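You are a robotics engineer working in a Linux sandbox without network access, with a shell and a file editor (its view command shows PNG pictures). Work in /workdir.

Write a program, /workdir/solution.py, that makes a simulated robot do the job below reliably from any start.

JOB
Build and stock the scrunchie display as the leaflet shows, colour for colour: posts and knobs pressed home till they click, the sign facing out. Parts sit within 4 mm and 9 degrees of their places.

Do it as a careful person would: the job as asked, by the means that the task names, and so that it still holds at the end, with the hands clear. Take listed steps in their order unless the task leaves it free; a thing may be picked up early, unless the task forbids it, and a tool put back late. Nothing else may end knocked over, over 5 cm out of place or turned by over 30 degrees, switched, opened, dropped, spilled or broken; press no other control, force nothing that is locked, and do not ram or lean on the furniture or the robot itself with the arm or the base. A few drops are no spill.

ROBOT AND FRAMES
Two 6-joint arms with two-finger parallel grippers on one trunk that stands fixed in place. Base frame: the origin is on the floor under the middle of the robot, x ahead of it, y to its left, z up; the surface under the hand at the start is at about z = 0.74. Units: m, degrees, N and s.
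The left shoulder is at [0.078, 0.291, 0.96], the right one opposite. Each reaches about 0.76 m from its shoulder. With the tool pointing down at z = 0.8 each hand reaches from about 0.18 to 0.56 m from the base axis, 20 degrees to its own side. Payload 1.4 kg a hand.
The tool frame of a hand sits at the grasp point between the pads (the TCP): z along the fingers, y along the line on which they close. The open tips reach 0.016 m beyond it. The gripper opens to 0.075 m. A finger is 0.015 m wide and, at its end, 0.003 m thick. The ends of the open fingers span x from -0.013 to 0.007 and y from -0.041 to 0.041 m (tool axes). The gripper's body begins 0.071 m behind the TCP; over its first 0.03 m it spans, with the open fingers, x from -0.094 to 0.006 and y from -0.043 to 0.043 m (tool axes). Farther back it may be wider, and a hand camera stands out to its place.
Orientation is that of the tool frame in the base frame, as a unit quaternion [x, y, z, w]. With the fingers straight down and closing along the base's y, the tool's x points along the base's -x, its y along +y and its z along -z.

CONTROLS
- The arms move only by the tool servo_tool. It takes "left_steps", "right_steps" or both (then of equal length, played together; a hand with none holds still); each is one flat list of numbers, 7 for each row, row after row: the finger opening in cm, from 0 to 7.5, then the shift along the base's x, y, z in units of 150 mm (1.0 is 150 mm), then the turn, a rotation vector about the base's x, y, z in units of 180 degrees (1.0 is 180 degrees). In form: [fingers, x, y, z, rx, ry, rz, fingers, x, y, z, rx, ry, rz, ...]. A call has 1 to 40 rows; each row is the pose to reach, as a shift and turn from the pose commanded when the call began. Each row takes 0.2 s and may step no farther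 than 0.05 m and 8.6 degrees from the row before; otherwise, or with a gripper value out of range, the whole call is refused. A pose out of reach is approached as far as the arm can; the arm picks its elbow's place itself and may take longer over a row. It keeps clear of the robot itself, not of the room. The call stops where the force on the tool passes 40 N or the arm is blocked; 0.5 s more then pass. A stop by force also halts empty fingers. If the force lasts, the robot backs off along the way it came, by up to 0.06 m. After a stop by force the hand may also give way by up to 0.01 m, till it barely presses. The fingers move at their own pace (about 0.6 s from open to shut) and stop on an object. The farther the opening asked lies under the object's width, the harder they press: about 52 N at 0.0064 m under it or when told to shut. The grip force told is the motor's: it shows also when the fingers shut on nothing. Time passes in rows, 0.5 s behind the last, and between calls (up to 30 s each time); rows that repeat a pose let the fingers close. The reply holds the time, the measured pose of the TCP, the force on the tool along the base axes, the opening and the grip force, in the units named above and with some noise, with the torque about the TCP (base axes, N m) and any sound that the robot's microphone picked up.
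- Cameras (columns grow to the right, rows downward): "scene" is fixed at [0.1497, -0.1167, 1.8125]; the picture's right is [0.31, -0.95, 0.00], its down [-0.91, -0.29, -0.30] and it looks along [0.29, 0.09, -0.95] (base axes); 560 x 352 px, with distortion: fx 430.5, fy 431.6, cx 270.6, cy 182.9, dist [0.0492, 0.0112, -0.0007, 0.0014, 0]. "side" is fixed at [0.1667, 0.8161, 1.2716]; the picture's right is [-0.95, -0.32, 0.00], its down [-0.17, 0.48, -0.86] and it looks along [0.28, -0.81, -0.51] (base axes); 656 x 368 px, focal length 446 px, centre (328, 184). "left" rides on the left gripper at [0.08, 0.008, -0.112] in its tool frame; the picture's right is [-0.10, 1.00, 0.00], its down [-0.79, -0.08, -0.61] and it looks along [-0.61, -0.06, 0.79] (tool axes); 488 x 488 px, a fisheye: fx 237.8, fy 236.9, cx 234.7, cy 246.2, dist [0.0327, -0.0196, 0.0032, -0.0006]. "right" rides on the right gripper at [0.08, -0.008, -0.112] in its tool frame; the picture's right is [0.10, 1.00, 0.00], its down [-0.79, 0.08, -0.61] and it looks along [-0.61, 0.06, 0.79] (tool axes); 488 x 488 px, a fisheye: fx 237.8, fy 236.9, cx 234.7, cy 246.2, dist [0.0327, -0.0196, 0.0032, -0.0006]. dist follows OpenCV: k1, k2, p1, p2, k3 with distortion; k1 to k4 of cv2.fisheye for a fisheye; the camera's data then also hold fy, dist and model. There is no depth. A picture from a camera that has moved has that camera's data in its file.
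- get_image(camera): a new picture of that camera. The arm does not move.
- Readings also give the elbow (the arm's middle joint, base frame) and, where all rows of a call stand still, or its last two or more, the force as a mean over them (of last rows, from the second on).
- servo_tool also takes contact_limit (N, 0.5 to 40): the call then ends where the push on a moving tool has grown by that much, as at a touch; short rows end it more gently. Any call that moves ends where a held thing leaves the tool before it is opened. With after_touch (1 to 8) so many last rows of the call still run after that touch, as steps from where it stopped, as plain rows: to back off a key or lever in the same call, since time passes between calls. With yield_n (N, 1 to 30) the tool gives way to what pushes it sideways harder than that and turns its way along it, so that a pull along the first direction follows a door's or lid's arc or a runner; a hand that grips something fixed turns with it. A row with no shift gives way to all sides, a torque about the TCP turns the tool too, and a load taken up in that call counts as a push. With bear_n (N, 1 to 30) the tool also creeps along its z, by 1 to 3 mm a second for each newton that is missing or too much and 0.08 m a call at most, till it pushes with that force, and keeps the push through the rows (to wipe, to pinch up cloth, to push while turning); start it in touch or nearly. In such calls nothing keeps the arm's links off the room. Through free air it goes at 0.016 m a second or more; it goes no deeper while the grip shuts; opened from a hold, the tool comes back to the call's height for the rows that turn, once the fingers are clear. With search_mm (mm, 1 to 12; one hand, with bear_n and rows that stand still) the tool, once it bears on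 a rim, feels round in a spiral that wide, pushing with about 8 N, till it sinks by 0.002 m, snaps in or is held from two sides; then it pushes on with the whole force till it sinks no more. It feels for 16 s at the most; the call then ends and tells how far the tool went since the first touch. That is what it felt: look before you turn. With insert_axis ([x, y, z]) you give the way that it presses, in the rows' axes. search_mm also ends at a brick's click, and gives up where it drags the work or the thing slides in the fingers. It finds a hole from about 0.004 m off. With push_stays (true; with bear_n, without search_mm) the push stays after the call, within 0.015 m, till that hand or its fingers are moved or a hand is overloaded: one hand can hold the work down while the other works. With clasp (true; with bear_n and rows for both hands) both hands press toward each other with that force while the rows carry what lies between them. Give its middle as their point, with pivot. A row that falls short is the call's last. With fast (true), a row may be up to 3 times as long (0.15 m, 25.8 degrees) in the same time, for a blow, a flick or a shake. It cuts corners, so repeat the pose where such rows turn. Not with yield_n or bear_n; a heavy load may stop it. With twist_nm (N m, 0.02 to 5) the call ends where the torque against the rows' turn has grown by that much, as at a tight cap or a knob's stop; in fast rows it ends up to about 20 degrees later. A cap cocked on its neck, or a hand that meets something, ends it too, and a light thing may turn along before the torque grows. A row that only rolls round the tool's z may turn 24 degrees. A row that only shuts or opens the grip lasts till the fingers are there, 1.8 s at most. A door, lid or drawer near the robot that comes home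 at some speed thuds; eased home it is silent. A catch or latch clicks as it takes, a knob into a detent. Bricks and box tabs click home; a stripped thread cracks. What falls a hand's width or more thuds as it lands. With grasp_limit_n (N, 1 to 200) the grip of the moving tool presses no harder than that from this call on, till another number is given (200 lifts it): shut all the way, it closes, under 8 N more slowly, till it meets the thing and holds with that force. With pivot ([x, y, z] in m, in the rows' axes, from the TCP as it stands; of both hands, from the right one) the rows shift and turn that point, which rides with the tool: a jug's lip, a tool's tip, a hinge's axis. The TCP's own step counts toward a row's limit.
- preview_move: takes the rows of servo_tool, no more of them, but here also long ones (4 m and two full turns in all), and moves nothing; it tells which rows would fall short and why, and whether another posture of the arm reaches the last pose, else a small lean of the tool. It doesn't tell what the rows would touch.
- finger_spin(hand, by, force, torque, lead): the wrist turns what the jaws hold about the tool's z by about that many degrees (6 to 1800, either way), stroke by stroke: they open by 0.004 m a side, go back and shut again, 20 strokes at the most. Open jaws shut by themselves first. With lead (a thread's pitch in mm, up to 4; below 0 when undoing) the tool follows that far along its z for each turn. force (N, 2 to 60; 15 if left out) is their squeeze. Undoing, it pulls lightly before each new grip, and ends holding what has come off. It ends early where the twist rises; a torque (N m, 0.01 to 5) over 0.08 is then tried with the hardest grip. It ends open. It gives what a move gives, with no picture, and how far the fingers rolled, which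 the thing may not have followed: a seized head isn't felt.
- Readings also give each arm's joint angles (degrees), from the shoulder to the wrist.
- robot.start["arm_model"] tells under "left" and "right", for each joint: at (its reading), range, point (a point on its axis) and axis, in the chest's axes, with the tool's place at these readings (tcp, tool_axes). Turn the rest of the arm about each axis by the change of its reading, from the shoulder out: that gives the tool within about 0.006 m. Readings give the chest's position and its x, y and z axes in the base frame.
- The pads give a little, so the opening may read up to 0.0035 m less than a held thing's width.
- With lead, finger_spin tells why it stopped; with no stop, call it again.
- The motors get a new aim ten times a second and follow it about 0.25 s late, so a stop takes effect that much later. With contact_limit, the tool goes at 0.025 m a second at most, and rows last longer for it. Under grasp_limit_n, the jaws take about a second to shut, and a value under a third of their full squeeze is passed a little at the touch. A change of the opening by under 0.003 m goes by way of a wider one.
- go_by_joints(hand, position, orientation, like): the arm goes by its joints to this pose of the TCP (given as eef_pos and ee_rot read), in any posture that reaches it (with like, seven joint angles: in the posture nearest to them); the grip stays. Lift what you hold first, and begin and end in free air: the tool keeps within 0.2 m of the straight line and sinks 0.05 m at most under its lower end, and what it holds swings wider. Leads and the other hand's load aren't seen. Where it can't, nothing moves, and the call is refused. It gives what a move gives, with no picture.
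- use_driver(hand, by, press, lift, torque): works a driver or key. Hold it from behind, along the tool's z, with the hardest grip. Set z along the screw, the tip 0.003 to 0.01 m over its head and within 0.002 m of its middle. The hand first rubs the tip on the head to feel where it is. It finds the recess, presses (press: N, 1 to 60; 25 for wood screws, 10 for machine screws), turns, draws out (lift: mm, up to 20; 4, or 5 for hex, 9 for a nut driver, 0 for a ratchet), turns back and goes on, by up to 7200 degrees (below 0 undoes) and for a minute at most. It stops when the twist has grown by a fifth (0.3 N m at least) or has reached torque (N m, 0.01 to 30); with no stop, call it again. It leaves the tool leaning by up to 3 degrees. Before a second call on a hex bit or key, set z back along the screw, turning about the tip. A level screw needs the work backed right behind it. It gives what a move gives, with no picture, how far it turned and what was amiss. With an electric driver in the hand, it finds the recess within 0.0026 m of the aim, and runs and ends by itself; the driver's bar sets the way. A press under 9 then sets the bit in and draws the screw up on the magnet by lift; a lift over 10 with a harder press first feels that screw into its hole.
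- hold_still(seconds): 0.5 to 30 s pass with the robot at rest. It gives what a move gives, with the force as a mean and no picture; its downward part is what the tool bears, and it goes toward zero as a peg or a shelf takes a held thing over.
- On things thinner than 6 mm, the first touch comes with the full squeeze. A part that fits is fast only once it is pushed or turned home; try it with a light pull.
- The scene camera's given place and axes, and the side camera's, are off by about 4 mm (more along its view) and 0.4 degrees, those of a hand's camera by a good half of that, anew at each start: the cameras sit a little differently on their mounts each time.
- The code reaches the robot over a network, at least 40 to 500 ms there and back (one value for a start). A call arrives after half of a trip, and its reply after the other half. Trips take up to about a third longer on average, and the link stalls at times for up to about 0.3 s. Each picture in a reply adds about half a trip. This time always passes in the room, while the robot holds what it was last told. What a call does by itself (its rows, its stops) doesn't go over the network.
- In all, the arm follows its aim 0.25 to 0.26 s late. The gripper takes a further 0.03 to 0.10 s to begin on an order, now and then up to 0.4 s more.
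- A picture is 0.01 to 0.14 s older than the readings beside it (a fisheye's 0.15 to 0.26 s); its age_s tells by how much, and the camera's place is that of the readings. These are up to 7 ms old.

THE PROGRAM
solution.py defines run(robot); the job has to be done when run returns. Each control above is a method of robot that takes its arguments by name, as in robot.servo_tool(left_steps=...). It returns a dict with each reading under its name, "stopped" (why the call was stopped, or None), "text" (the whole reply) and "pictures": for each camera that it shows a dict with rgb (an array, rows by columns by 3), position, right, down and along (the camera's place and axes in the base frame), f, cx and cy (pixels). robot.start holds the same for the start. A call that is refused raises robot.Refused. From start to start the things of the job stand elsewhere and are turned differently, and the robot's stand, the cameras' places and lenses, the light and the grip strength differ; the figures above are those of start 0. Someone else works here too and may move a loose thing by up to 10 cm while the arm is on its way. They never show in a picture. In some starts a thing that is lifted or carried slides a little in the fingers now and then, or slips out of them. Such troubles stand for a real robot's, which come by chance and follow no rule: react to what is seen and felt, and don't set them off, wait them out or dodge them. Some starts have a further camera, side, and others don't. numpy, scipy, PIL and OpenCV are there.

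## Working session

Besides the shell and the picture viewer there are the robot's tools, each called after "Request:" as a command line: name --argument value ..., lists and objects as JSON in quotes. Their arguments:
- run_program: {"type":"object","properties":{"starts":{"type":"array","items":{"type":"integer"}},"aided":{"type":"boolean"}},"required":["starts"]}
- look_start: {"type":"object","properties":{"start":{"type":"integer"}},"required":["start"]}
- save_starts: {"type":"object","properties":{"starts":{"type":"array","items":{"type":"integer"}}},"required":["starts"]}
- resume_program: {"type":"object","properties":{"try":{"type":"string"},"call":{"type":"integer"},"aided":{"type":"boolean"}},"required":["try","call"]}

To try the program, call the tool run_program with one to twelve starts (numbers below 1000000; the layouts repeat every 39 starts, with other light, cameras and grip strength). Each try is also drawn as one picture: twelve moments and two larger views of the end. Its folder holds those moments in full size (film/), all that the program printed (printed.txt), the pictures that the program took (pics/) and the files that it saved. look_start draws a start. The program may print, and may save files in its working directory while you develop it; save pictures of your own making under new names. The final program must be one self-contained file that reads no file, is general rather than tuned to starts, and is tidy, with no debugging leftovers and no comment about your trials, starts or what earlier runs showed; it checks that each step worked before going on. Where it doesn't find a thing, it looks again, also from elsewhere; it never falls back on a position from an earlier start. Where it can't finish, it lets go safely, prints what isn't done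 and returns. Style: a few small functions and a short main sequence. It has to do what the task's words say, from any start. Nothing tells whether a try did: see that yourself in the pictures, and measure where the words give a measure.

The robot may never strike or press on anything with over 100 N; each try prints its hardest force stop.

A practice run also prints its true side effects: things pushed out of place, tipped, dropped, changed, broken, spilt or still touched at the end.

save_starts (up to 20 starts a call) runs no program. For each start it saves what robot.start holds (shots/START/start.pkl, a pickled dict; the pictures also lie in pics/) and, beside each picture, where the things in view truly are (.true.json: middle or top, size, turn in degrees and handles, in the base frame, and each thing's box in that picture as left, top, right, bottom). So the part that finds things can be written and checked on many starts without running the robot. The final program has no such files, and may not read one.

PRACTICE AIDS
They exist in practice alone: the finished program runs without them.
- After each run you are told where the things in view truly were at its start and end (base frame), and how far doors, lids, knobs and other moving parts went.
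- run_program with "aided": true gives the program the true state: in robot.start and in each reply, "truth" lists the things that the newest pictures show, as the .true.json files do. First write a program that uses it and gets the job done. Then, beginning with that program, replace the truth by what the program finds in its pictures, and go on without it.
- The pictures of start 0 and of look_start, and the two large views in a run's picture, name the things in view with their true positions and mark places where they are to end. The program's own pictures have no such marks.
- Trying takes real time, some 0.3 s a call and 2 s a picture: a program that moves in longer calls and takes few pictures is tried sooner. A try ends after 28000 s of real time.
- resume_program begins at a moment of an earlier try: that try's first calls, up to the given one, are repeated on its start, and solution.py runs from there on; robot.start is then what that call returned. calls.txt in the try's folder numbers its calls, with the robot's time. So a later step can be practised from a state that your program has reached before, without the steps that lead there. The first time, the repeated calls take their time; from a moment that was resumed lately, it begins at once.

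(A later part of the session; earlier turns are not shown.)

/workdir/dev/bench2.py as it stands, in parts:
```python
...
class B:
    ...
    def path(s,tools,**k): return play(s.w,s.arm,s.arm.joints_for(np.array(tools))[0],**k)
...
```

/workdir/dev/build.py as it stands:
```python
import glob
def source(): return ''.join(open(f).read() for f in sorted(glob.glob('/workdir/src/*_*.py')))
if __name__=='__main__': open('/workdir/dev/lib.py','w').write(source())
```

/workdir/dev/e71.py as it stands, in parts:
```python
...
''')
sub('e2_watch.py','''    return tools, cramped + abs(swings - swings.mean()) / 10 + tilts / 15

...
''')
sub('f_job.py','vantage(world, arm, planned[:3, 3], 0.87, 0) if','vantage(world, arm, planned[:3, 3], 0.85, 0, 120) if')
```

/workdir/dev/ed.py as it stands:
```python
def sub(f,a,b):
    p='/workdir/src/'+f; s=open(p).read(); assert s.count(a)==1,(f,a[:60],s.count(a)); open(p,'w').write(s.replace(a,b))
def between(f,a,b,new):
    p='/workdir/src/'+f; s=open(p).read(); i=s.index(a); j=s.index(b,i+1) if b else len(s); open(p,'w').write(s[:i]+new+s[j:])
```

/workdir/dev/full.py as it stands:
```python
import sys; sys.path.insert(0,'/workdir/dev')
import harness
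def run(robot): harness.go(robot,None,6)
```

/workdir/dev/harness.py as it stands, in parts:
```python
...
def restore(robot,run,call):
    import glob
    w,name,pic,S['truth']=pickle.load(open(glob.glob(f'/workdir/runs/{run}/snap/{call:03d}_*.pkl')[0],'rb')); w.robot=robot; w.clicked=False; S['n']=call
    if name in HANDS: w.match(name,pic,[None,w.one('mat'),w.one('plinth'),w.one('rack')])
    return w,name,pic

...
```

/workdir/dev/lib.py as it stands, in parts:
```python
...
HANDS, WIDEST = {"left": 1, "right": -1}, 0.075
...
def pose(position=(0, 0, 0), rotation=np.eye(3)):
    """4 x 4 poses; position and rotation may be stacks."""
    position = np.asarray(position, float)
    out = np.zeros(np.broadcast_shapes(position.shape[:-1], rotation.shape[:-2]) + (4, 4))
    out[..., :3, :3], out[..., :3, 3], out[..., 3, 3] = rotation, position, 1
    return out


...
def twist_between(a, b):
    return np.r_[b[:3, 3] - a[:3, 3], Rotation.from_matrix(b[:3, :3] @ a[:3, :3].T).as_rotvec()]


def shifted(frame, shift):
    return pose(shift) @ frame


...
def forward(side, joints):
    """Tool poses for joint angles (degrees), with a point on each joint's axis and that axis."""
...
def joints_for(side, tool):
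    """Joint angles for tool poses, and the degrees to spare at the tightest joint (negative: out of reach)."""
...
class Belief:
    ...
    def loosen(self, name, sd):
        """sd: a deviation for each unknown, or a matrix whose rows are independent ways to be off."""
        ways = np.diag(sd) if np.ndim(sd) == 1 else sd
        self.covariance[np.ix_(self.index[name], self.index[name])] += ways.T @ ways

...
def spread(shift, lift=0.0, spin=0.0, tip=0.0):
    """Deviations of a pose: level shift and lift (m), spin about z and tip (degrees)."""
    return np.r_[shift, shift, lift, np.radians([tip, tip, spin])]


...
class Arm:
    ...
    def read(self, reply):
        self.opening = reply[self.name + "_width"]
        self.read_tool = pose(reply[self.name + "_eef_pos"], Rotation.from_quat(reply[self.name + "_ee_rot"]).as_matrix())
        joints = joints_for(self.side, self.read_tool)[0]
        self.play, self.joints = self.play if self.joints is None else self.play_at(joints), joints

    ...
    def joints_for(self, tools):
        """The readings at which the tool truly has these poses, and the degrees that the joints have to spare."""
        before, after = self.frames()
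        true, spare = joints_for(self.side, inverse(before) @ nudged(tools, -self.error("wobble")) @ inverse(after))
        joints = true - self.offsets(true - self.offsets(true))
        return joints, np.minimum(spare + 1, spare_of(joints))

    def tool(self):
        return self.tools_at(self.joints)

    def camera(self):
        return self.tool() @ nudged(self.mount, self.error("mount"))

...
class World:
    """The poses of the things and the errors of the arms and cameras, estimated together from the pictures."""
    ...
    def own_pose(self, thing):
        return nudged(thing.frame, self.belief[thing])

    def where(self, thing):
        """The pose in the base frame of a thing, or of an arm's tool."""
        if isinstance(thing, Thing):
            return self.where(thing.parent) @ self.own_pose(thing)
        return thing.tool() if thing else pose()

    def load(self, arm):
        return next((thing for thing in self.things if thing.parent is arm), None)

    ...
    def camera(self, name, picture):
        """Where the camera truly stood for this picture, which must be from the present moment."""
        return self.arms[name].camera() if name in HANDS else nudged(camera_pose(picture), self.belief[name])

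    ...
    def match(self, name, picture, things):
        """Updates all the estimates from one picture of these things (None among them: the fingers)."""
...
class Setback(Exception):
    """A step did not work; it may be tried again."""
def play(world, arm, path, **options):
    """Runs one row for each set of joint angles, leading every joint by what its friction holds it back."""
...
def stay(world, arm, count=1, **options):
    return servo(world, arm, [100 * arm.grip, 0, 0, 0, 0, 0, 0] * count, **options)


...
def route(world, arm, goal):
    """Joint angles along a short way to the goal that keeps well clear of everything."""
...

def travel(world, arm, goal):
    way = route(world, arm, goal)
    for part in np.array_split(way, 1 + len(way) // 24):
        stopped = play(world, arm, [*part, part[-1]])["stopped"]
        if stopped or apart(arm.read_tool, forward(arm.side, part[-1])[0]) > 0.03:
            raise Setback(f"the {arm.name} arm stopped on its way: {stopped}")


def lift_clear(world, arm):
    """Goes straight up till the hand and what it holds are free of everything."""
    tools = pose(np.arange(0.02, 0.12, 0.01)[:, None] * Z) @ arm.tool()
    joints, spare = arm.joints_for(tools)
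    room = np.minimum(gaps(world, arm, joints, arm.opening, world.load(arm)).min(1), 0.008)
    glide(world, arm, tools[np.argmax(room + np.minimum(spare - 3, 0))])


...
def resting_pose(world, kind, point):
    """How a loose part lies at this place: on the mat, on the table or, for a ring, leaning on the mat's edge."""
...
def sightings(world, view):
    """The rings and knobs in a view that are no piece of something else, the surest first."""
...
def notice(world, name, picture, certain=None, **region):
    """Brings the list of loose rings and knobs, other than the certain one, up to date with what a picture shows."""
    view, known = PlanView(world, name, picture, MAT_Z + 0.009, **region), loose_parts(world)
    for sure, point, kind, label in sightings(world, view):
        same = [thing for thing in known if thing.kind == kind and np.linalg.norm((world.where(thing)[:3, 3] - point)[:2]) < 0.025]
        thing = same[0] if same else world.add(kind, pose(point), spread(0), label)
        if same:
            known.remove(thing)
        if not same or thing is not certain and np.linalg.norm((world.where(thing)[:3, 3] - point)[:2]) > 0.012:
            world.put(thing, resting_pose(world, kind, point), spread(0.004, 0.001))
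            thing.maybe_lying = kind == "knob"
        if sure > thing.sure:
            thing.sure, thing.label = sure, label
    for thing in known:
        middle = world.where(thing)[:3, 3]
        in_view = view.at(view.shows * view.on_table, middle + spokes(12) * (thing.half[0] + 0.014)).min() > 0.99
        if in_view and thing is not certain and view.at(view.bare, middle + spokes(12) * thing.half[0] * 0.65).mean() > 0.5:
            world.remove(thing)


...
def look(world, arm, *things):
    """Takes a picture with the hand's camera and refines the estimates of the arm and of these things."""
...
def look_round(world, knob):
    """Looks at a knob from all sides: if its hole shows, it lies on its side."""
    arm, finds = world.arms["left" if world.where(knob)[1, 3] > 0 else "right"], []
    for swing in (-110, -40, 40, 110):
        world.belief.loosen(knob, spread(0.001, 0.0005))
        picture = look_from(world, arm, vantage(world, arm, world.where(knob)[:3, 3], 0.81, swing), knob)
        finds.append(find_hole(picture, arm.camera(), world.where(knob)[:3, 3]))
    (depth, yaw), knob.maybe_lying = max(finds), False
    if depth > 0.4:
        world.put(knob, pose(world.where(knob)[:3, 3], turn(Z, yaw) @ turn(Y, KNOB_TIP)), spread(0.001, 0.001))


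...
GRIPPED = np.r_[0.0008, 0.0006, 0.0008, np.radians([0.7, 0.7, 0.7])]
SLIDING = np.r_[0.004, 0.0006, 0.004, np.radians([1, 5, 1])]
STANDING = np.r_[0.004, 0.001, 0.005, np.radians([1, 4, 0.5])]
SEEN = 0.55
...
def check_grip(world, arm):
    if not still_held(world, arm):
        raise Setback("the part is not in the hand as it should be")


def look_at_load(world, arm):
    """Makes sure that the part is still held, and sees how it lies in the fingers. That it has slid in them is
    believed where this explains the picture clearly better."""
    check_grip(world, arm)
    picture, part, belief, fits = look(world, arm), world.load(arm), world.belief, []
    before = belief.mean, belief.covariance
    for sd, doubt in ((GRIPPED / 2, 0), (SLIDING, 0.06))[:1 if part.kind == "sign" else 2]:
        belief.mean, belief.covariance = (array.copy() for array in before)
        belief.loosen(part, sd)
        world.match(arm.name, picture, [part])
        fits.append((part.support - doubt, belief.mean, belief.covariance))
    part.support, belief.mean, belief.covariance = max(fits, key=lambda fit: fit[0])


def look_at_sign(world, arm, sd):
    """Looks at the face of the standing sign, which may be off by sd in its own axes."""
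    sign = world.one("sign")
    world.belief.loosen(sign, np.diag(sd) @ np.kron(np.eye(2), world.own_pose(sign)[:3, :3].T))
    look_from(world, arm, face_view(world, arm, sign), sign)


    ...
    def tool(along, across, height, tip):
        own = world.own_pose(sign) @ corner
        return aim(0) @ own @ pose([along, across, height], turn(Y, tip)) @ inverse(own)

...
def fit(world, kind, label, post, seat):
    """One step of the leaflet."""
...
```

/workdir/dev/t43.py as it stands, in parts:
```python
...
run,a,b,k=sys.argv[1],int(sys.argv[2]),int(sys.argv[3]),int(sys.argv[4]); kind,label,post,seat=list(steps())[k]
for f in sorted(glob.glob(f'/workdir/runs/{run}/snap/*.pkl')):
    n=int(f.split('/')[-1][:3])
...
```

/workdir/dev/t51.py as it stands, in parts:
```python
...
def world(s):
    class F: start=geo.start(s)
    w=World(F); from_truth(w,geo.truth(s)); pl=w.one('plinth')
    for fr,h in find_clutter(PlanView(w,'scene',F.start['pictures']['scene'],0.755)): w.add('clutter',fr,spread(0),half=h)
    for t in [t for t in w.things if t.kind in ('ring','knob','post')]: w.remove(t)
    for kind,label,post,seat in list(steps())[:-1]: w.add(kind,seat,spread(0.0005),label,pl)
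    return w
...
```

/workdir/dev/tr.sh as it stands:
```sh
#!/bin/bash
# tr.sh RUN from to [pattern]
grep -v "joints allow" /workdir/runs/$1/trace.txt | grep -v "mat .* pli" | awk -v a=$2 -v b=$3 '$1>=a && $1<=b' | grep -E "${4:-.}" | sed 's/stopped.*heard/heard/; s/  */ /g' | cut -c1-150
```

```bash
cd /workdir/dev; ./tr.sh 027_start35 60 135
```

```text
 61 left pos 0.76/1.0 [ 0.4 -0.3 -0.1][ 0.1 -0.3 0. ] err [ 3.2 1.9 -0.6] tilt 0/0
 61 sightings []
 64 left pos 0.78/0.9 [-0.1 -0.2 -0. ][-0.2 0.1 -0. ] err [ 3.2 1.9 -0.6] tilt 0/0
 67 servo left {'grasp_limit_n': 200} heard None w 0.0142 F [-0.3, 0.2, 0.9] []
 70 left pos 0.72/0.3 [ 0.3 -0. 0.4][-0.1 0.1 0. ] err [ 3.7 2. -0.5] tilt 0/0
 70 left pos 0.73/0.3 [ 0.3 -0. -0. ][-1.6 -2. -0. ] err [ 2.3 2.9 -0.9] tilt 0/2
 73 left pos 0.66/0.3 [-0.1 -0.1 0. ][-0.2 0.2 0. ] err [ 3.1 2.8 -0.2] tilt 1/0
 73 left pos 0.74/0.3 [-0.1 -0.4 -0.3][-1.1 0.6 0. ] err [ 3.4 3.1 -0.5] tilt 1/1
 74 come_down [-1.4 1.1 0.2] rot [ 0.2 0.1 -0.2] far 0.0
 76 left pos 0.75/0.3 [ 1.7 -1.7 -1.8][ 0.6 0.8 -0. ] err [ 5.7 0.9 -2.6] tilt 2/1
 76 left pos 0.68/0.4 [ 1.6 -1.2 -1.6][-0.7 2.1 0.1] err [ 6.4 2.3 -2.4] tilt 2/2
 77 come_down [-0.4 -1. 2.7] rot [0.2 0.3 0. ] far 0.0
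 78 come_down [ 0.2 -0.4 4.5] rot [ 0.1 0.2 -0.1] far 0.0
 79 servo left {'contact_limit': 17} heard snap w 0.0142 F [0.3, 1.5, -5.8] []
 79 bear_down [ -1.6 -3.1 -18.5] rot [-0.4 0.6 0.1] far 0.0
 83 left pos 0.72/1.0 [ 0.5 0. -0.5][-0.1 0. 0. ] err [ 5.5 2.3 -1. ] tilt 0/0
 83 plan_move post medium at [0.521 0.132 0.772] cost 1.7 left tilt 35 direct
 86 left pos 0.78/1.0 [0.8 0. 0.2][0.2 0. 0. ] err [ 4.3 1.9 -0. ] tilt 0/0
 86 sightings []
 89 left pos 0.71/1.0 [ 0.2 -0.1 -0.4][-0. -0.1 -0. ] err [ 4.3 1.8 -0.4] tilt 0/0
 94 servo left {'grasp_limit_n': 200} heard None w 0.0142 F [0.1, 0.4, -0.1] []
 97 left pos 0.69/0.3 [-0.2 0.1 -0.1][ 0.1 -0. 0. ] err [ 4. 1.7 -0.8] tilt 1/1
 97 left pos 0.69/0.5 [ 5.2 -3.3 -6.6][-0.7 -3.9 0. ] err [ 7.4 -1.4 -7.5] tilt 1/5
100 left pos 0.70/0.3 [ 0. -0.7 0.3][-0.1 0.1 -0. ] err [3.9 1.1 0.5] tilt 1/1
100 left pos 0.72/0.4 [ 9.6 -5.3 -6.4][0.6 2.5 0. ] err [14.6 -3.9 -6.2] tilt 1/1
101 come_down [ 2. 0.6 16.4] rot [-0. -1.1 -0.4] far 0.0
103 left pos 0.81/0.3 [ 0.2 -0.1 0.1][-0.1 0.1 -0. ] err [3.3 1.7 0.3] tilt 1/1
103 left pos 0.80/0.4 [ 9.5 -4.7 -6.3][1.4 3.5 0. ] err [14.2 -3.6 -6.2] tilt 1/3
104 come_down [-0.1 0.3 8.6] rot [ 0.2 -0.3 -0.1] far 0.0
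105 servo left {'contact_limit': 17} heard None w 0.0142 F [1.0, -0.4, 1.7] []
105 bear_down [ 4.6 -2. 0.1] rot [-0.4 -2.1 -0.4] far 0.0
106 come_down [-0.8 -0.7 -5. ] rot [0.1 0.6 0.4] far 1.4
108 left pos 0.61/0.3 [ 0.2 0.1 -0. ][-0.2 0.1 0. ] err [ 3.5 1.9 -0.2] tilt 0/1
108 left pos 0.80/0.5 [11.9 -5.3 -6.9][-4.1 -7.7 -0.1] err [11.4 -1.6 -7.3] tilt 0/8
109 come_down [ 2.2 -2.1 0.3] rot [-1.4 -1.7 -0.1] far 1.4
110 come_down [ 2.2 -1.5 4. ] rot [-0.4 -0.6 0.2] far 1.4
111 servo left {'contact_limit': 17} heard None w 0.014 F [-0.2, 0.5, 1.3] []
111 bear_down [ 0.3 -1. -7.9] rot [-0.3 -0.4 0.1] far 1.4
112 servo left {'contact_limit': 28} heard None w 0.014 F [-4.9, 2.3, 20.0] []
113 bear_down [ 44.2 -22.9 -31.7] rot [-4.4 -8.7 0.1] far 1.4
114 come_down [0.6 0.9 4.3] rot [ 0. 0. -0.1] far -1.4
116 left pos 0.09/0.5 [ 0.2 -0.2 -0.1][0.2 0.2 0. ] err [ 8.6 0.1 -8.8] tilt 71/0
116 left pos 0.46/0.5 [-1.2 -0.2 -7. ][-3. -5.2 -0.4] err [ 4.6 1.6 -15.8] tilt 71/6
117 come_down [-0.8 -0.2 5.4] rot [-0.9 -1.5 -0.3] far -1.4
118 come_down [-0.6 -0.1 5.2] rot [-0.5 -0.7 -0. ] far -1.4
119 servo left {'contact_limit': 17} heard None w 0.014 F [-3.3, 1.8, 10.3] []
120 bear_down [ -1.4 1.7 -42.7] rot [-0.3 -0.5 0. ] far -1.4
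121 servo left {'contact_limit': 28} heard None w 0.014 F [-6.7, 3.0, 25.3] []
122 bear_down [ -1.5 0.8 -42.9] rot [-0.5 -0.5 -0.3] far -1.4
123 come_down [-1.7 1.3 4.7] rot [-0. 0.2 0.1] far 2.8
125 left pos 0.46/0.5 [-0. -0.3 0.3][-0.2 -0.4 -0. ] err [ 2.9 1.2 -15. ] tilt 78/0
125 left pos 0.54/0.5 [-2.6 0.9 0.2][ 0.6 1.3 -0.1] err [ 1.2 2. -15.2] tilt 78/2
126 come_down [ 0.2 -0.2 4.7] rot [ 0.4 0.5 -0.1] far 2.8
127 come_down [ 2.3 -0.8 4.2] rot [ 0.1 -0.1 0.2] far 2.8
128 servo left {'contact_limit': 17} heard None w 0.014 F [-1.7, 1.4, 9.7] []
129 bear_down [ 0.6 0.4 -42.6] rot [ 0.2 0.2 -0. ] far 2.8
130 servo left {'contact_limit': 28} heard None w 0.014 F [-6.8, 4.4, 24.2] []
131 bear_down [ 1.4 0.2 -42.9] rot [ 0. 0.2 -0.1] far 2.8
132 come_down [ 2.8 -1.4 4.4] rot [-0. -0.2 -0. ] far -2.8
134 left pos 0.46/0.5 [-0.2 0.1 0.4][-0.1 -0.4 0.1] err [ 0.5 2.7 -15.4] tilt 76/1
134 left pos 0.47/0.5 [ 2.3 -1.1 -0. ][-0.4 -1.2 0. ] err [ 2.7 1.6 -15.9] tilt 76/1
135 come_down [-1.2 0.3 5.4] rot [0.1 0.1 0. ] far -2.8
```

View /workdir/runs/027_start35/film.png

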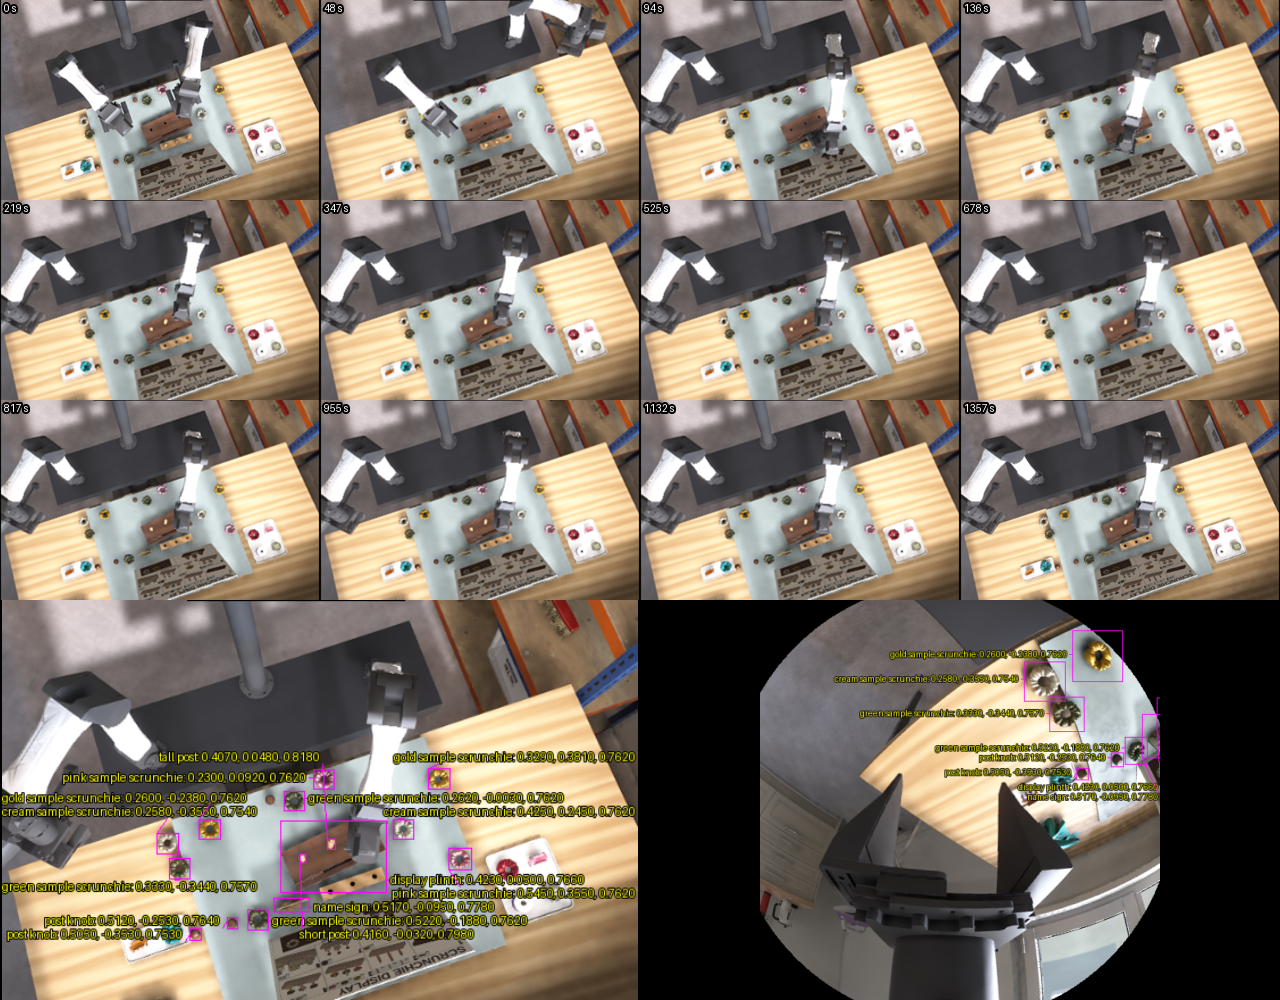

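```bash
cd /workdir/dev; grep -E "^ ?(8[3-9]|9[0-9]|10[0-5]) " ../runs/027_start35/trace.txt | grep -E "text|mat" | cut -c1-260; cat crop2.py; ls ../runs/027_start35/ov | sed -n 20,32p
```

```text
 83     left [ 1.7 -0.5 -0.4][-0.   0.4 -0.4] mat 0.73/0.2  pli 0.59/0.8  rac 0.84/0.8 
 86     left [ 0.4 -1.1 -0.9][-0.1  0.2  0.2] mat 0.56/0.3  pli 0.70/0.6  rac 0.83/0.9 
 89     left [ 0.5 -1.7 -0.2][0.  0.1 0. ] mat 0.48/0.2  pli 0.69/0.6  rac 0.83/0.9 
 97     left [ 0.3 -0.7 -0.5][-0.   0.1  0.1] mat 0.53/0.3  pli 0.69/0.6  rac 0.85/1.0 
100     left [ 1.   0.3 -0. ][-0.1  0.1 -0. ] mat 0.54/0.3  pli 0.68/0.8  rac 0.71/0.8 
103     left [-0.  -0.9 -0. ][ 0.   0.1 -0.2] mat 0.62/0.2  pli 0.70/0.8  rac 0.78/0.6 
# raw + overlay crops: python crop2.py x0 y0 size RUN:call ...
import sys; sys.path.insert(0,'/workdir/dev')
from geo import *
import pickle
x,y,n=map(int,sys.argv[1:4]); ims=[]
for a in sys.argv[4:]:
    r,cs=a.split(':')
    for c in cs.split(','):
        f=glob.glob(f'/workdir/runs/{r}*/ov/{int(c):03d}_*.jpg')[0]; im=cv2.resize(cv2.imread(f)[y:y+n,x:x+n,::-1],(400,400),interpolation=cv2.INTER_CUBIC)
        cv2.putText(im,c,(5,20),0,0.7,(255,255,0),2); ims.append(im)
save('a',grid(ims,min(4,len(ims))))
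076_left.jpg
083_left.jpg
086_left.jpg
089_left.jpg
097_left.jpg
100_left.jpg
103_left.jpg
108_left.jpg
116_left.jpg
125_left.jpg
134_left.jpg
143_left.jpg
152_left.jpg
```

```bash
cd /workdir/dev; export OMP_NUM_THREADS=1; python - <<'EOF'
import cv2,numpy as np,pickle,sys
sys.path.insert(0,'.')
import lib,dbg
ims=[]
for c in (100,103,108,116):
    w,name,pic,T=pickle.load(open(f'/workdir/runs/027_start35/snap/{c}_left.pkl','rb'))
    ov=cv2.imread(f'/workdir/runs/027_start35/ov/{c}_left.jpg'); s=ov.shape[0]/488
    raw=cv2.resize(pic['rgb'][120:300,150:330,::-1],(400,400),interpolation=cv2.INTER_CUBIC)
    ims.append(np.vstack([raw,cv2.resize(ov[int(120*s):int(300*s),int(150*s):int(330*s)],(400,400))]))
cv2.imwrite('/workdir/tmp/a.png',np.hstack(ims))
EOF
sed -n 95,112p ../runs/027_start35/calls.txt | cut -c1-200
```

```text
95 189.6 s servo_tool
96 190.9 s hold_still
97 191.2 s get_image
98 194.2 s servo_tool
99 195.5 s hold_still
100 195.8 s get_image
101 199.4 s servo_tool
102 200.7 s hold_still
103 201.0 s get_image
104 204.6 s servo_tool
105 208.3 s servo_tool
106 211.2 s servo_tool
107 212.5 s hold_still
108 212.8 s get_image
109 216.6 s servo_tool
110 219.5 s servo_tool
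111 222.4 s servo_tool
112 227.7 s servo_tool
```

View /workdir/tmp/a.png

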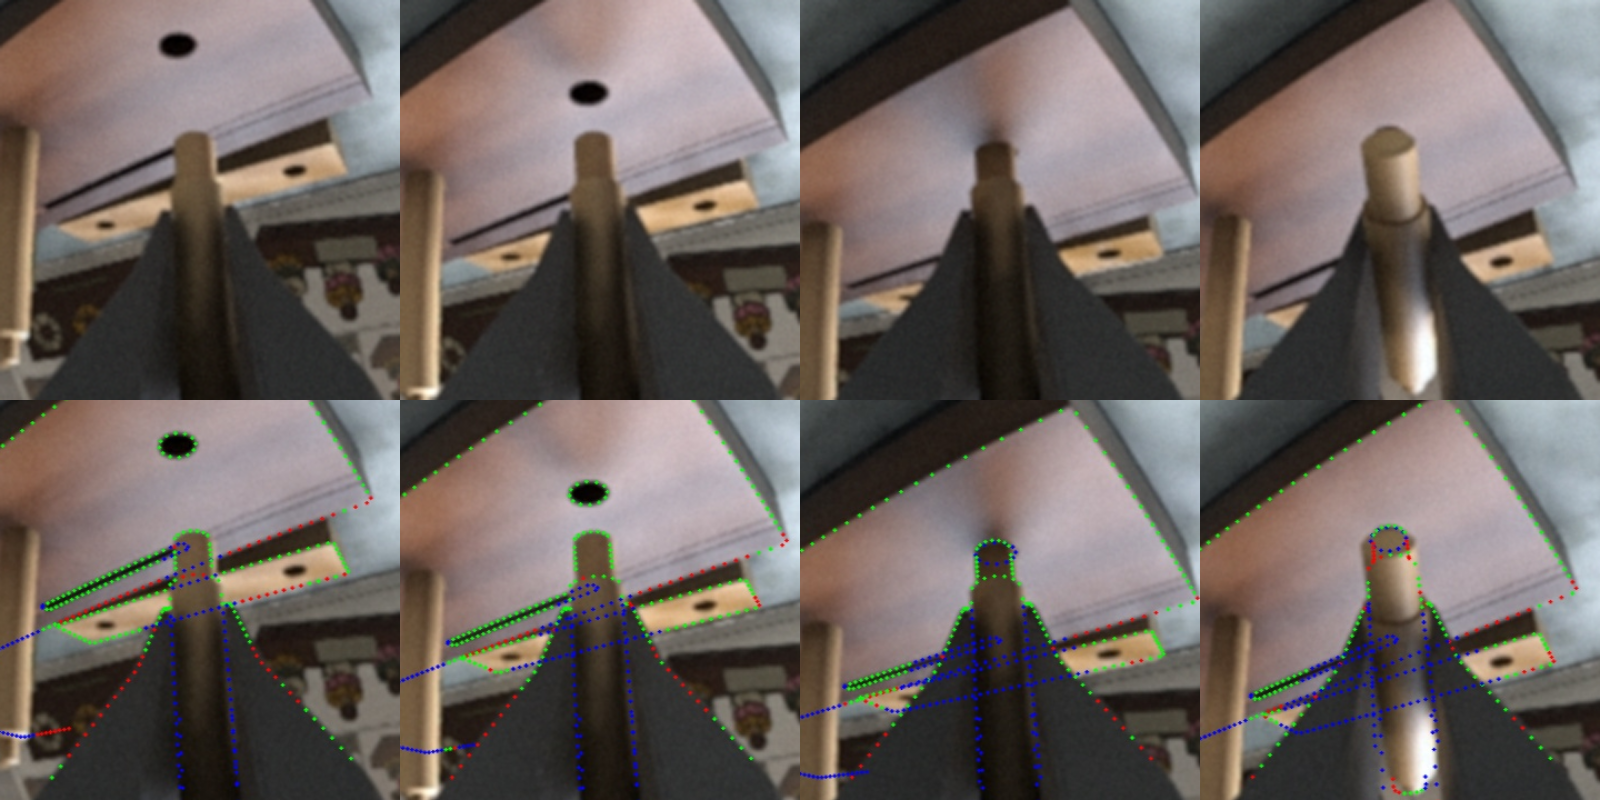

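```bash
cd /workdir/dev; export OMP_NUM_THREADS=1; cat > t65.py <<'EOF'
import glob,pickle,sys,numpy as np,lib
from lib import *
run,a,b=sys.argv[1],int(sys.argv[2]),int(sys.argv[3])
out=[]
for f in sorted(glob.glob(f'/workdir/runs/{run}/snap/*.pkl')):
    n=int(f.split('/')[-1][:3])
    if not a<=n<=b: continue
    w,name,pic,T=pickle.load(open(f,'rb'))
    if name not in HANDS: continue
    arm=w.arms[name]; d=twist_between(arm.read_tool,arm.command)
    out.append(f"{n}{name[0]} {(d[:3]*1000).round().astype(int).tolist()}".replace(' ',''))
print(' '.join(out))
EOF
python t65.py 027_start35 0 135; python t65.py 027_start6 0 200; python t65.py 017_start4 0 130; grep -h "joints allow" ../runs/027_start35/trace.txt | head -3 | cut -c1-300
```

```text
7l[-1,-1,1] 10l[-1,2,-1] 13l[0,1,-1] 16l[1,1,-2] 21r[0,0,0] 24r[1,2,-2] 27r[1,1,-2] 30r[0,2,4] 38l[1,-2,-2] 41l[0,1,-4] 46l[1,0,6] 49l[0,0,-3] 52l[1,1,-3] 58l[2,-1,8] 61l[0,1,-1] 64l[-1,1,-2] 70l[2,-1,10] 73l[0,0,1] 76l[0,1,1] 83l[-1,0,-9] 86l[-3,0,-16] 89l[-1,0,-15] 97l[-1,-1,-8] 100l[-2,-1,-12] 103l[-3,0,-15] 108l[-2,1,-2] 116l[0,-1,0] 125l[0,-1,0] 134l[-1,0,0]
7l[1,2,1] 10l[0,-2,0] 13l[2,-1,-1] 16l[1,0,-1] 21r[-2,-2,1] 24r[-1,0,-2] 27r[1,-1,-3] 30r[2,-1,-1] 38l[0,0,-1] 41l[-1,1,-6] 46l[2,-1,6] 49l[0,0,0] 52l[0,0,-2] 59l[0,0,4] 62l[-2,0,-4] 65l[-2,-1,-3] 71l[2,-2,8] 74l[-1,0,5] 77l[-1,1,-1] 84l[2,-2,7] 87l[-2,-1,-1] 90l[-2,-1,-3] 96l[1,-3,7] 99l[1,-2,0] 102l[0,-1,-1] 109l[1,-1,7] 113l[-1,0,0] 116l[-1,0,0] 123l[1,0,5] 127l[-2,-2,3] 130l[-2,-1,-1] 135l[1,-1,6] 138l[0,-2,-1] 141l[2,-2,1] 146l[0,-1,8] 149l[1,-1,2] 152l[0,-2,-1] 160l[1,-1,6] 163l[-2,1,1] 166l[-2,1,0] 171l[1,-1,3] 174l[1,0,-1] 177l[1,1,-1] 182l[1,-1,6] 187r[-1,-2,0] 190r[-2,0,-3] 195r[1,1,5] 198r[-1,3,1]
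7l[3,2,1] 10l[0,-2,-3] 13l[1,1,-1] 16l[3,1,-1] 20r[0,3,-2] 23r[-2,0,-1] 26r[1,0,-1] 29r[1,0,-1] 37l[0,0,-3] 40l[-1,0,-4] 48l[2,-1,6] 51l[0,1,0] 54l[1,0,-1] 60l[1,0,5] 63l[0,0,-3] 66l[0,1,-4] 71l[3,0,8] 74l[2,-2,2] 77l[0,1,-1] 84l[4,-2,3] 87l[2,-2,-3] 90l[2,-2,-2] 96l[4,-1,8] 99l[4,-3,-2] 102l[1,0,-1] 109l[1,0,5] 113l[-2,-2,-1] 116l[-1,-1,-1] 123l[1,0,5] 126l[-1,-1,1] 129l[1,0,0]
```

```bash
cd /workdir/dev; grep -h "text" ../runs/0{15,17,26,27}*/trace.txt | sed 's/[0-9.-]\+/N/g; s/^ *N *//' | cut -c1-330 | sort | uniq -c | sort -rn | head -8; cat > sync1.py <<'EOF'
import sys; sys.path.insert(0,'/workdir/dev')
import harness, lib
from lib import *
def run(robot):
    w,name,pic=harness.restore(robot,'027_start35',76); arm=w.arms['left']; arm.read(robot.start); arm.command=arm.read_tool
    drops=np.arange(1,19)*0.003
    o=play(w,arm,joints_for(arm.side,pose(-drops[:,None]*Z)@arm.read_tool)[0],contact_limit=17)
    print([l for l in o['text'].split('\n') if not l.startswith(('right','truth','chest'))][:16], [k for k in o if not k.startswith(('left','right'))])
    for g in (0,0,0.026,0.026):
        arm.grip=g; o=stay(w,arm,3); print(o['left_eef_pos'],o['left_ft_force'],o['left_width'])
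EOF
cat > ../solution.py <<'EOF'
import sys; sys.path.insert(0,'/workdir/dev'); from sync1 import run
EOF
```

```text
    251 text ["left joints allow a turn about the tool's z of: [N, N]"]
    168 text ["right joints allow a turn about the tool's z of: [N, N]"]
     62 text ['stops so far: N, the hardest at N N']
```

Request:
resume_program --try "027_start35" --call 78

```text
start 35: the program ran to its end; ended at 169 s after 5 calls; force stops 0; side effects: none; picture: runs/028_start35/film.png
truly, at the start (base frame, m): display plinth middle [0.425, 0.049, 0.766], turned 96.0 degrees; pink sample scrunchie middle [0.23, 0.092, 0.762], turned -144.0 degrees; green sample scrunchie middle [0.522, -0.188, 0.762], turned -73.0 degrees; green sample scrunchie middle [0.262, -0.003, 0.762], turned 100.0 degrees; cream sample scrunchie middle [0.258, -0.354, 0.755], turned -178.0 degrees; pink sample scrunchie middle [0.545, 0.355, 0.762], turned 27.0 degrees; gold sample scrunchie middle [0.26, -0.238, 0.762], turned -103.0 degrees; gold sample scrunchie middle [0.329, 0.381, 0.762], turned 53.0 degrees; green sample scrunchie middle [0.333, -0.343, 0.757], turned 163.0 degrees; cream sample scrunchie middle [0.425, 0.245, 0.762], turned -7.0 degrees; name sign middle [0.517, -0.095, 0.778], turned -90.0 degrees; short post middle [0.517, 0.07, 0.79], turned -90.0 degrees; post knob middle [0.512, -0.253, 0.764], turned -94.0 degrees; tall post middle [0.517, 0.01, 0.81], turned -90.0 degrees; post knob middle [0.505, -0.353, 0.753], turned -141.0 degrees; medium post middle [0.517, 0.13, 0.8], turned -90.0 degrees
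truly, at the end (base frame, m): display plinth middle [0.425, 0.049, 0.766], turned 96.0 degrees; pink sample scrunchie middle [0.23, 0.092, 0.762], turned -144.0 degrees; green sample scrunchie middle [0.522, -0.188, 0.762], turned -73.0 degrees; green sample scrunchie middle [0.262, -0.003, 0.762], turned 100.0 degrees; cream sample scrunchie middle [0.258, -0.354, 0.755], turned -178.0 degrees; pink sample scrunchie middle [0.545, 0.355, 0.762], turned 27.0 degrees; gold sample scrunchie middle [0.26, -0.238, 0.762], turned -103.0 degrees; gold sample scrunchie middle [0.329, 0.381, 0.762], turned 53.0 degrees; green sample scrunchie middle [0.333, -0.343, 0.757], turned 163.0 degrees; cream sample scrunchie middle [0.425, 0.245, 0.762], turned -7.0 degrees; name sign middle [0.517, -0.095, 0.778], turned -90.0 degrees; short post middle [0.418, -0.032, 0.798], turned -54.0 degrees; post knob middle [0.512, -0.253, 0.764], turned -94.0 degrees; tall post middle [0.409, 0.047, 0.819], turned -99.0 degrees; post knob middle [0.505, -0.353, 0.753], turned -141.0 degrees; medium post middle [0.517, 0.13, 0.8], turned -90.0 degrees
['time: 162.5', 'left_eef_pos: [0.4014, 0.0363, 0.8329]', 'left_ee_rot: [0.288, 0.893, -0.085, 0.335]', 'left_ft_force: [4.4, -3.2, -2.0]', 'left_torque: [-0.03, -0.02, 0.0]', 'left_width: 0.0142', 'left_finger_force: 53.9', 'left_joint angles: [39.3, 21.3, 0.0, 122.3, -3.9, 94.6, 1.9]', 'left_elbow: [0.1499, 0.227, 1.2061]', "left joints allow a turn about the tool's z of: [120.0, -120.0]", "stopped in row 8 (left hand): the force on the tool changed by as much as was asked; the commanded pose now lies on the row's line, as far along as the tool got"] ['stopped', 'text', 'time', 'chest position', 'chest axes', 'stopped in row 8 (left hand)',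 'pictures']
[0.4016, 0.0366, 0.8327] [1.0, -0.5, -0.4] 0.0142
[0.4016, 0.0366, 0.8327] [0.4, 0.0, -2.0] 0.0142
[0.4014, 0.0372, 0.8324] [0.9, -1.7, -0.8] 0.0263
[0.4014, 0.0372, 0.8325] [0.4, -0.8, -0.7] 0.0263
```

```bash
cd /workdir/dev; grep -hE "^ ?(79|53|54|55) .*servo" ../runs/027_start35/trace.txt | cut -c1-200; grep -h "servo" ../runs/0{15,17,26,27}*/trace.txt | grep -o "stopped .* heard" | sort | uniq -c; grep -h "heard snap" ../runs/0{15,17,27}*/trace.txt | grep -o "F \[.*\] " | awk '{print $4}' | tr -d '\n'; ./tr.sh 027_start35 76 83 . ; sed -n 77,83p ../runs/027_start35/calls.txt
```

```text
 54   servo left {'contact_limit': 17} stopped the commanded pose now lies on the  heard snap w 0.014 F [1.6, -1.1, -1.2] []
 79   servo left {'contact_limit': 17} stopped the commanded pose now lies on the  heard snap w 0.0142 F [0.3, 1.5, -5.8] []
    256 stopped  heard
      2 stopped adings are from after the stop); th heard
     58 stopped the commanded pose now lies on the  heard
-0.2]14.2]10.8]9.1]11.7]-1.9]13.2]8.4]11.0]9.0]12.0]-2.3]-2.6]-2.4]-0.6]11.5]1.8]-1.7]0.7]-1.4]2.8]0.4]22.1]-2.2]-2.0]-2.4]-1.3]12.2]13.5]-0.6]-2.0]-0.1]-1.7]14.0]1.2]-1.2]-5.8]-2.0]1.4]-1.6]23.0]-0.7]-1.2] 76 left pos 0.75/0.3 [ 1.7 -1.7 -1.8][ 0.6 0.8 -0. ] err [ 5.7 0.9 -2.6] tilt 2/1
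 76 left pos 0.68/0.4 [ 1.6 -1.2 -1.6][-0.7 2.1 0.1] err [ 6.4 2.3 -2.4] tilt 2/2
 77 come_down [-0.4 -1. 2.7] rot [0.2 0.3 0. ] far 0.0
 78 come_down [ 0.2 -0.4 4.5] rot [ 0.1 0.2 -0.1] far 0.0
 79 servo left {'contact_limit': 17} heard snap w 0.0142 F [0.3, 1.5, -5.8] []
 79 bear_down [ -1.6 -3.1 -18.5] rot [-0.4 0.6 0.1] far 0.0
 83 left pos 0.72/1.0 [ 0.5 0. -0.5][-0.1 0. 0. ] err [ 5.5 2.3 -1. ] tilt 0/0
 83 plan_move post medium at [0.521 0.132 0.772] cost 1.7 left tilt 35 direct
77 156.9 s servo_tool
78 159.7 s servo_tool
79 162.4 s servo_tool
80 164.0 s servo_tool
81 165.9 s servo_tool
82 167.2 s hold_still
83 167.5 s get_image
```

```bash
cd /workdir/dev; cat > t66.py <<'EOF'
import re,glob,sys,numpy as np
pat=re.compile(r'^ *(\d+) +(left|right) +(pos|rin|kno|sig) ([\d.]+)/([\d.]+) \[(.*?)\]\[(.*?)\] err \[(.*?)\] tilt (\d+)/(\d+)')
for f in sorted(sum([glob.glob(f'/workdir/runs/{r}*/trace.txt') for r in sys.argv[1:]],[])):
    rows=[m.groups() for m in map(pat.match,open(f)) if m]; n=0; out=[]
    for a,b in zip(rows,rows[1:]):
        if a[0]==b[0] and a[2]==b[2] and int(a[8])<40:
            n+=1
            if float(b[3])-0.06>float(a[3]):
                v=lambda s:np.array(s.split(),float).round().astype(int).tolist()
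                out.append(f"{a[0]}{a[2]} {a[3]}>{b[3]} {v(a[7])}>{v(b[7])} t{a[8]}/{a[9]}>{b[9]}".replace(', ',','))
    print(f.split('/')[3],n,' | '.join(out[:9]))
EOF
python t66.py 015 017 027
```

```text
015_start28 43 
015_start7 45 
017_start1 47 344kno 0.49>0.62 [6,7,-5]>[6,8,-6] t0/0>0 | 402kno 0.76>0.85 [7,5,0]>[7,5,0] t3/0>0
017_start3 47 
017_start4 48 
017_start5 50 
027_start35 10 73pos 0.66>0.74 [3,3,0]>[3,3,0] t1/0>1 | 108pos 0.61>0.80 [4,2,0]>[11,-2,-7] t0/1>8
027_start6 42 149rin 0.74>0.82 [-4,-3,1]>[-5,-2,0] t0/1>4
```

```bash
cd /workdir/dev; ./tr.sh 027_start6 282 312; echo; ./tr.sh 027_start6 372 425 "kno|PRINT|sight"
```

```text
282 left rin 0.84/0.4 [-0.3 0.1 0.5][-0.1 0.1 -0. ] err [-5. -2.2 -0. ] tilt 0/0
282 plan_move ring cream at [ 0.226 -0.364 0.762] cost 6.5 right tilt -15 direct
287 right rin 0.19/1.0 [4. 6.4 0. ][0. 0. 0.] 
287 sightings []
290 right rin 0.15/1.0 [ 0.1 0.4 -0. ][0. 0. 0.] 
290 PRINT Setback: the ring is not where it was
296 sightings ['gold 1.68 0.198,-0.160', 'knob 0.83 0.224,-0.020', 'knob 0.79 0.410,0.002', 'knob 0.79 0.364,-0.406', 'cream 0.65 0.294,-0.346']
296 plan_move ring cream at [ 0.294 -0.346 0.762] cost 4.7 right tilt 15 direct
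299 right rin 0.81/1.0 [ 0.6 -0.5 0.3][0. 0. 0.] err [-4.4 -4.5 0. ] tilt 0/0
299 sightings ['cream 1.01 0.298,-0.350', 'knob 0.60 0.352,-0.402']
302 right rin 0.80/1.0 [-0.4 -0. 0.1][0. 0. 0.] err [-4.9 -4.5 0.1] tilt 0/0
304 servo right {'grasp_limit_n': 8} heard None w 0.054 F [1.2, 0.9, 3.8] []
307 right rin 0.79/0.8 [ 0.1 0.5 -0.2][-0.2 -0. -0. ] err [-4.4 -4.4 -0.3] tilt 0/0
307 right rin 0.79/0.8 [ 0.1 0.8 -0.2][-1.7 -1.2 0. ] err [-4.4 -4.2 -0.3] tilt 0/2
310 right rin 0.81/0.8 [-0.4 -0.1 -0. ][ 0.1 -0.1 -0. ] err [-5.6 -4.1 2.5] tilt 1/0
310 right rin 0.83/0.8 [-0.6 0.1 -0.4][ 2.3 -1. 0. ] err [-5.7 -3.9 2.1] tilt 1/2

374 left kno 0.85/0.7 [-0.2 0.4 -0. ][0. 0. 0.] err [-4.4 -3.1 -0.9] tilt 0/0
379 right kno 0.35/1.0 [ 4. 1.3 -0.1][0. 0. 0.] err [-11. 6.3 -0.1] tilt 0/0
382 right kno 0.24/1.0 [-0.1 1.7 0.4][0. 0. 0.] err [-11.2 8.1 0.2] tilt 0/0
385 right kno 0.27/1.0 [ 0.3 -0.7 -0.2][0. 0. 0.] err [-10.9 7.5 0.1] tilt 0/0
388 right kno 0.19/1.0 [0.3 0. 0.1][0. 0. 0.] err [-10.5 7.5 0.1] tilt 0/0
388 plan_move knob None at [ 0.356 -0.4 0.752] cost 4.7 right tilt 15 direct
392 right kno 0.32/1.0 [ 0.7 0.1 -0.2][0. 0. 0.] err [-9.8 7.6 -0.1] tilt 0/0
392 sightings ['knob 0.75 0.358,-0.402']
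395 right kno 0.23/1.0 [-0.2 -0.5 0. ][0. 0. 0.] err [-10. 7.1 -0.1] tilt 0/0
395 PRINT Setback: the knob is not where it was
401 sightings ['knob 0.83 0.224,-0.020', 'knob 0.79 0.410,0.002', 'knob 0.76 0.362,-0.406']
405 right kno 0.85/1.0 [ 0.4 -4.4 0.1][0. 0. 0.] err [-4.6 -3.4 0.1] tilt 0/0
408 right kno 0.86/1.0 [-1.1 -1. -0.8][0. 0. 0.] err [-5.7 -4.3 -0.8] tilt 0/0
411 right kno 0.84/1.0 [ 1.2 -0.8 -0.2][0. 0. 0.] err [-4.5 -5.1 -1. ] tilt 0/0
414 right kno 0.79/1.0 [-0.1 -0.7 -1.5][0. 0. 0.] err [-4.6 -5.8 -2.6] tilt 0/0
414 plan_move knob None at [0.409 0.002 0.763] cost 4.8 right tilt 15 direct
417 right kno 0.85/1.0 [ 0.5 -0.6 -0. ][0. 0. 0.] err [-4.3 -3.5 -0.9] tilt 0/0
417 sightings []
420 right kno 0.71/1.0 [ 0. 0.1 -0. ][0. 0. 0.] err [-4.3 -3.4 -0.9] tilt 0/0
425 right kno 0.84/0.5 [-0.4 0.1 -0.2][ 0. 0. -0.] err [-3.2 -2.6 -1.6] tilt 2/0
425 right kno 0.84/0.5 [-1.2 0.2 0.6][-0. -0. -0.] err [-4. -2.4 -0.8] tilt 2/0
```

```bash
cd /workdir/dev; cat > e72.py <<'EOF'
from ed import *
between('e1_move.py','def travel(','def lift_clear(','''def travel(world, arm, goal):
    """Goes through free air, where the hand follows closely enough to show whether a stop has shifted its command."""
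    way = route(world, arm, goal)
    for part in np.array_split(way, 1 + len(way) // 24):
        stopped = play(world, arm, [*part, part[-1]])["stopped"]
        miss = (arm.read_tool - forward(arm.side, part[-1])[0])[:3, 3]
        if stopped or np.linalg.norm(miss) > 0.03:
            raise Setback(f"the {arm.name} arm stopped on its way: {stopped}")
    if np.linalg.norm(miss) > 0.004:
        arm.command = shifted(arm.command, miss)
        play(world, arm, [way[-1]] * 2)


''')
sub('f_job.py','''SLIDING = np.r_[0.004, 0.0006, 0.004, np.radians([1, 5, 1])]
''','')
between('f_job.py','def look_at_load(','def look_at_sign(','''def look_at_load(world, arm):
    """Makes sure that the part is still held, and sees how it lies in the fingers. That it has slid down in them,
    or a ring has swung, is believed where this explains the picture clearly better."""
    check_grip(world, arm)
    picture, part, belief, fits = look(world, arm), world.load(arm), world.belief, []
    slid = np.vstack([np.diag(GRIPPED), np.r_[0.005 * arm.tool()[2, :3], 0, 0, 0], np.r_[0, 0, 0, 0.09 * Y * (part.kind == "ring")]])
    before = belief.mean, belief.covariance
    for sd, doubt in ((GRIPPED / 2, 0), (slid, 0.06)):
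        belief.mean, belief.covariance = (array.copy() for array in before)
        belief.loosen(part, sd)
        world.match(arm.name, picture, [part])
        fits.append((part.support - doubt, belief.mean, belief.covariance))
    part.support, belief.mean, belief.covariance = max(fits, key=lambda fit: fit[0])


''')
sub('e2_watch.py','''    for sure, point, kind, label in sightings(world, view):
        same =''','''    for sure, point, kind, label in sightings(world, view):
        sight = point - world.camera(name, picture)[:3, 3]
        point = point + sight / sight[2] * (resting_pose(world, kind, point)[2, 3] - point[2])
        same =''')
sub('e2_watch.py','world.belief.loosen(knob, spread(0.001, 0.0005))','world.belief.loosen(knob, spread(0.003, 0.0005))')
EOF
python e72.py; export OMP_NUM_THREADS=1 OPENBLAS_NUM_THREADS=1; python build.py
cat > t67.py <<'EOF'
# replay in-hand looks with the new sliding hypothesis
import glob,pickle,sys,re,numpy as np,lib
from lib import *
n=0
for run in sys.argv[1:]:
    calls=sorted({int(l.split()[0]) for l in open(f'/workdir/runs/{run}/trace.txt') if re.match(r' *\d+ +(left|right) +(pos|kno|sig) ',l)})
    for c in calls:
        if run=='027_start35' and c>110: break
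        w,name,pic,T=pickle.load(open(glob.glob(f'/workdir/runs/{run}/snap/{c:03d}_*.pkl')[0],'rb')); arm=w.arms[name]; part=w.load(arm)
        if not part: continue
        lib.picture_from=lambda w,n:pic; p0=w.where(part)@np.eye(4); o0=w.own_pose(part); sup=[]
        m=World.match
        def mm(w,nm,p,th):
            m(w,nm,p,th)
            if th==[part]: sup.append((round(part.support,2),(1000*twist_between(o0,w.own_pose(part))[:3]).round(1).tolist()))
        World.match=mm; look_at_load(w,arm); World.match=m; n+=1
        if sup[1][0]-0.03>sup[0][0]: print(run,c,part.kind,sup)
print(n)
EOF
python t67.py 027_start35 027_start6 026_start3 026_start14 026_start29 2>&1 | tail -20
```

```text
027_start35 73 post [(np.float64(0.66), [-0.0, -0.1, -0.0]), (np.float64(0.73), [0.1, -0.4, 0.2])]
026_start29 53 sign [(np.float64(0.69), [-0.3, 0.0, -0.0]), (np.float64(0.86), [-4.0, 0.0, -4.2])]
026_start29 82 sign [(np.float64(0.77), [0.3, 0.4, 0.2]), (np.float64(0.81), [1.5, 0.3, 2.3])]
44
```

```bash
cd /workdir/dev; ./tr.sh 026_start29 36 62 "sig|servo"
```

```text
 38 right sig 0.81/1.0 [ 0.4 -0.7 0.2][-0.2 0. 0. ] err [ 1.5 -5.4 0.2] tilt 0/0
 41 right sig 0.82/1.0 [-0.6 0.3 0.1][ 0. 0. -0.1] err [ 1. -5.1 0.3] tilt 0/0
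 41 sightings []
 44 right sig 0.78/1.0 [0.1 0.1 0. ][ 0. -0.2 0.1] err [ 1. -4.9 0.4] tilt 0/0
 46 servo right {'grasp_limit_n': 10} heard None w 0.0053 F [-4.0, -2.9, 4.9] []
 48 servo right {'grasp_limit_n': 45} heard None w 0.0041 F [0.2, 1.7, -1.3] []
 50 right sig 0.62/0.4 [-1. 0.2 -0.1][ 0. 0.9 -0.3] err [ 1.4 -4.9 -6.9] tilt 22/24
 53 right sig 0.69/0.4 [ 0.2 -0. 0.2][0.6 0.1 0.3] err [ 0.4 -2.3 -5.9] tilt 3/1
 60 right sig 0.87/1.0 [1. 0.1 3.4][-0.1 0.2 -0. ] err [ 1.7 -2.9 -0.7] tilt 0/0
 60 plan_move sign None at [0.5 0.044 0.774] cost 1.2 left tilt 30 direct
```

```bash
cd /workdir; cat > solution.py <<'EOF'
import sys; sys.path.insert(0,'/workdir/dev'); from full import run
EOF
sed -i 's/None,6)/None,5)/' dev/full.py
```

```text
(no output)
```

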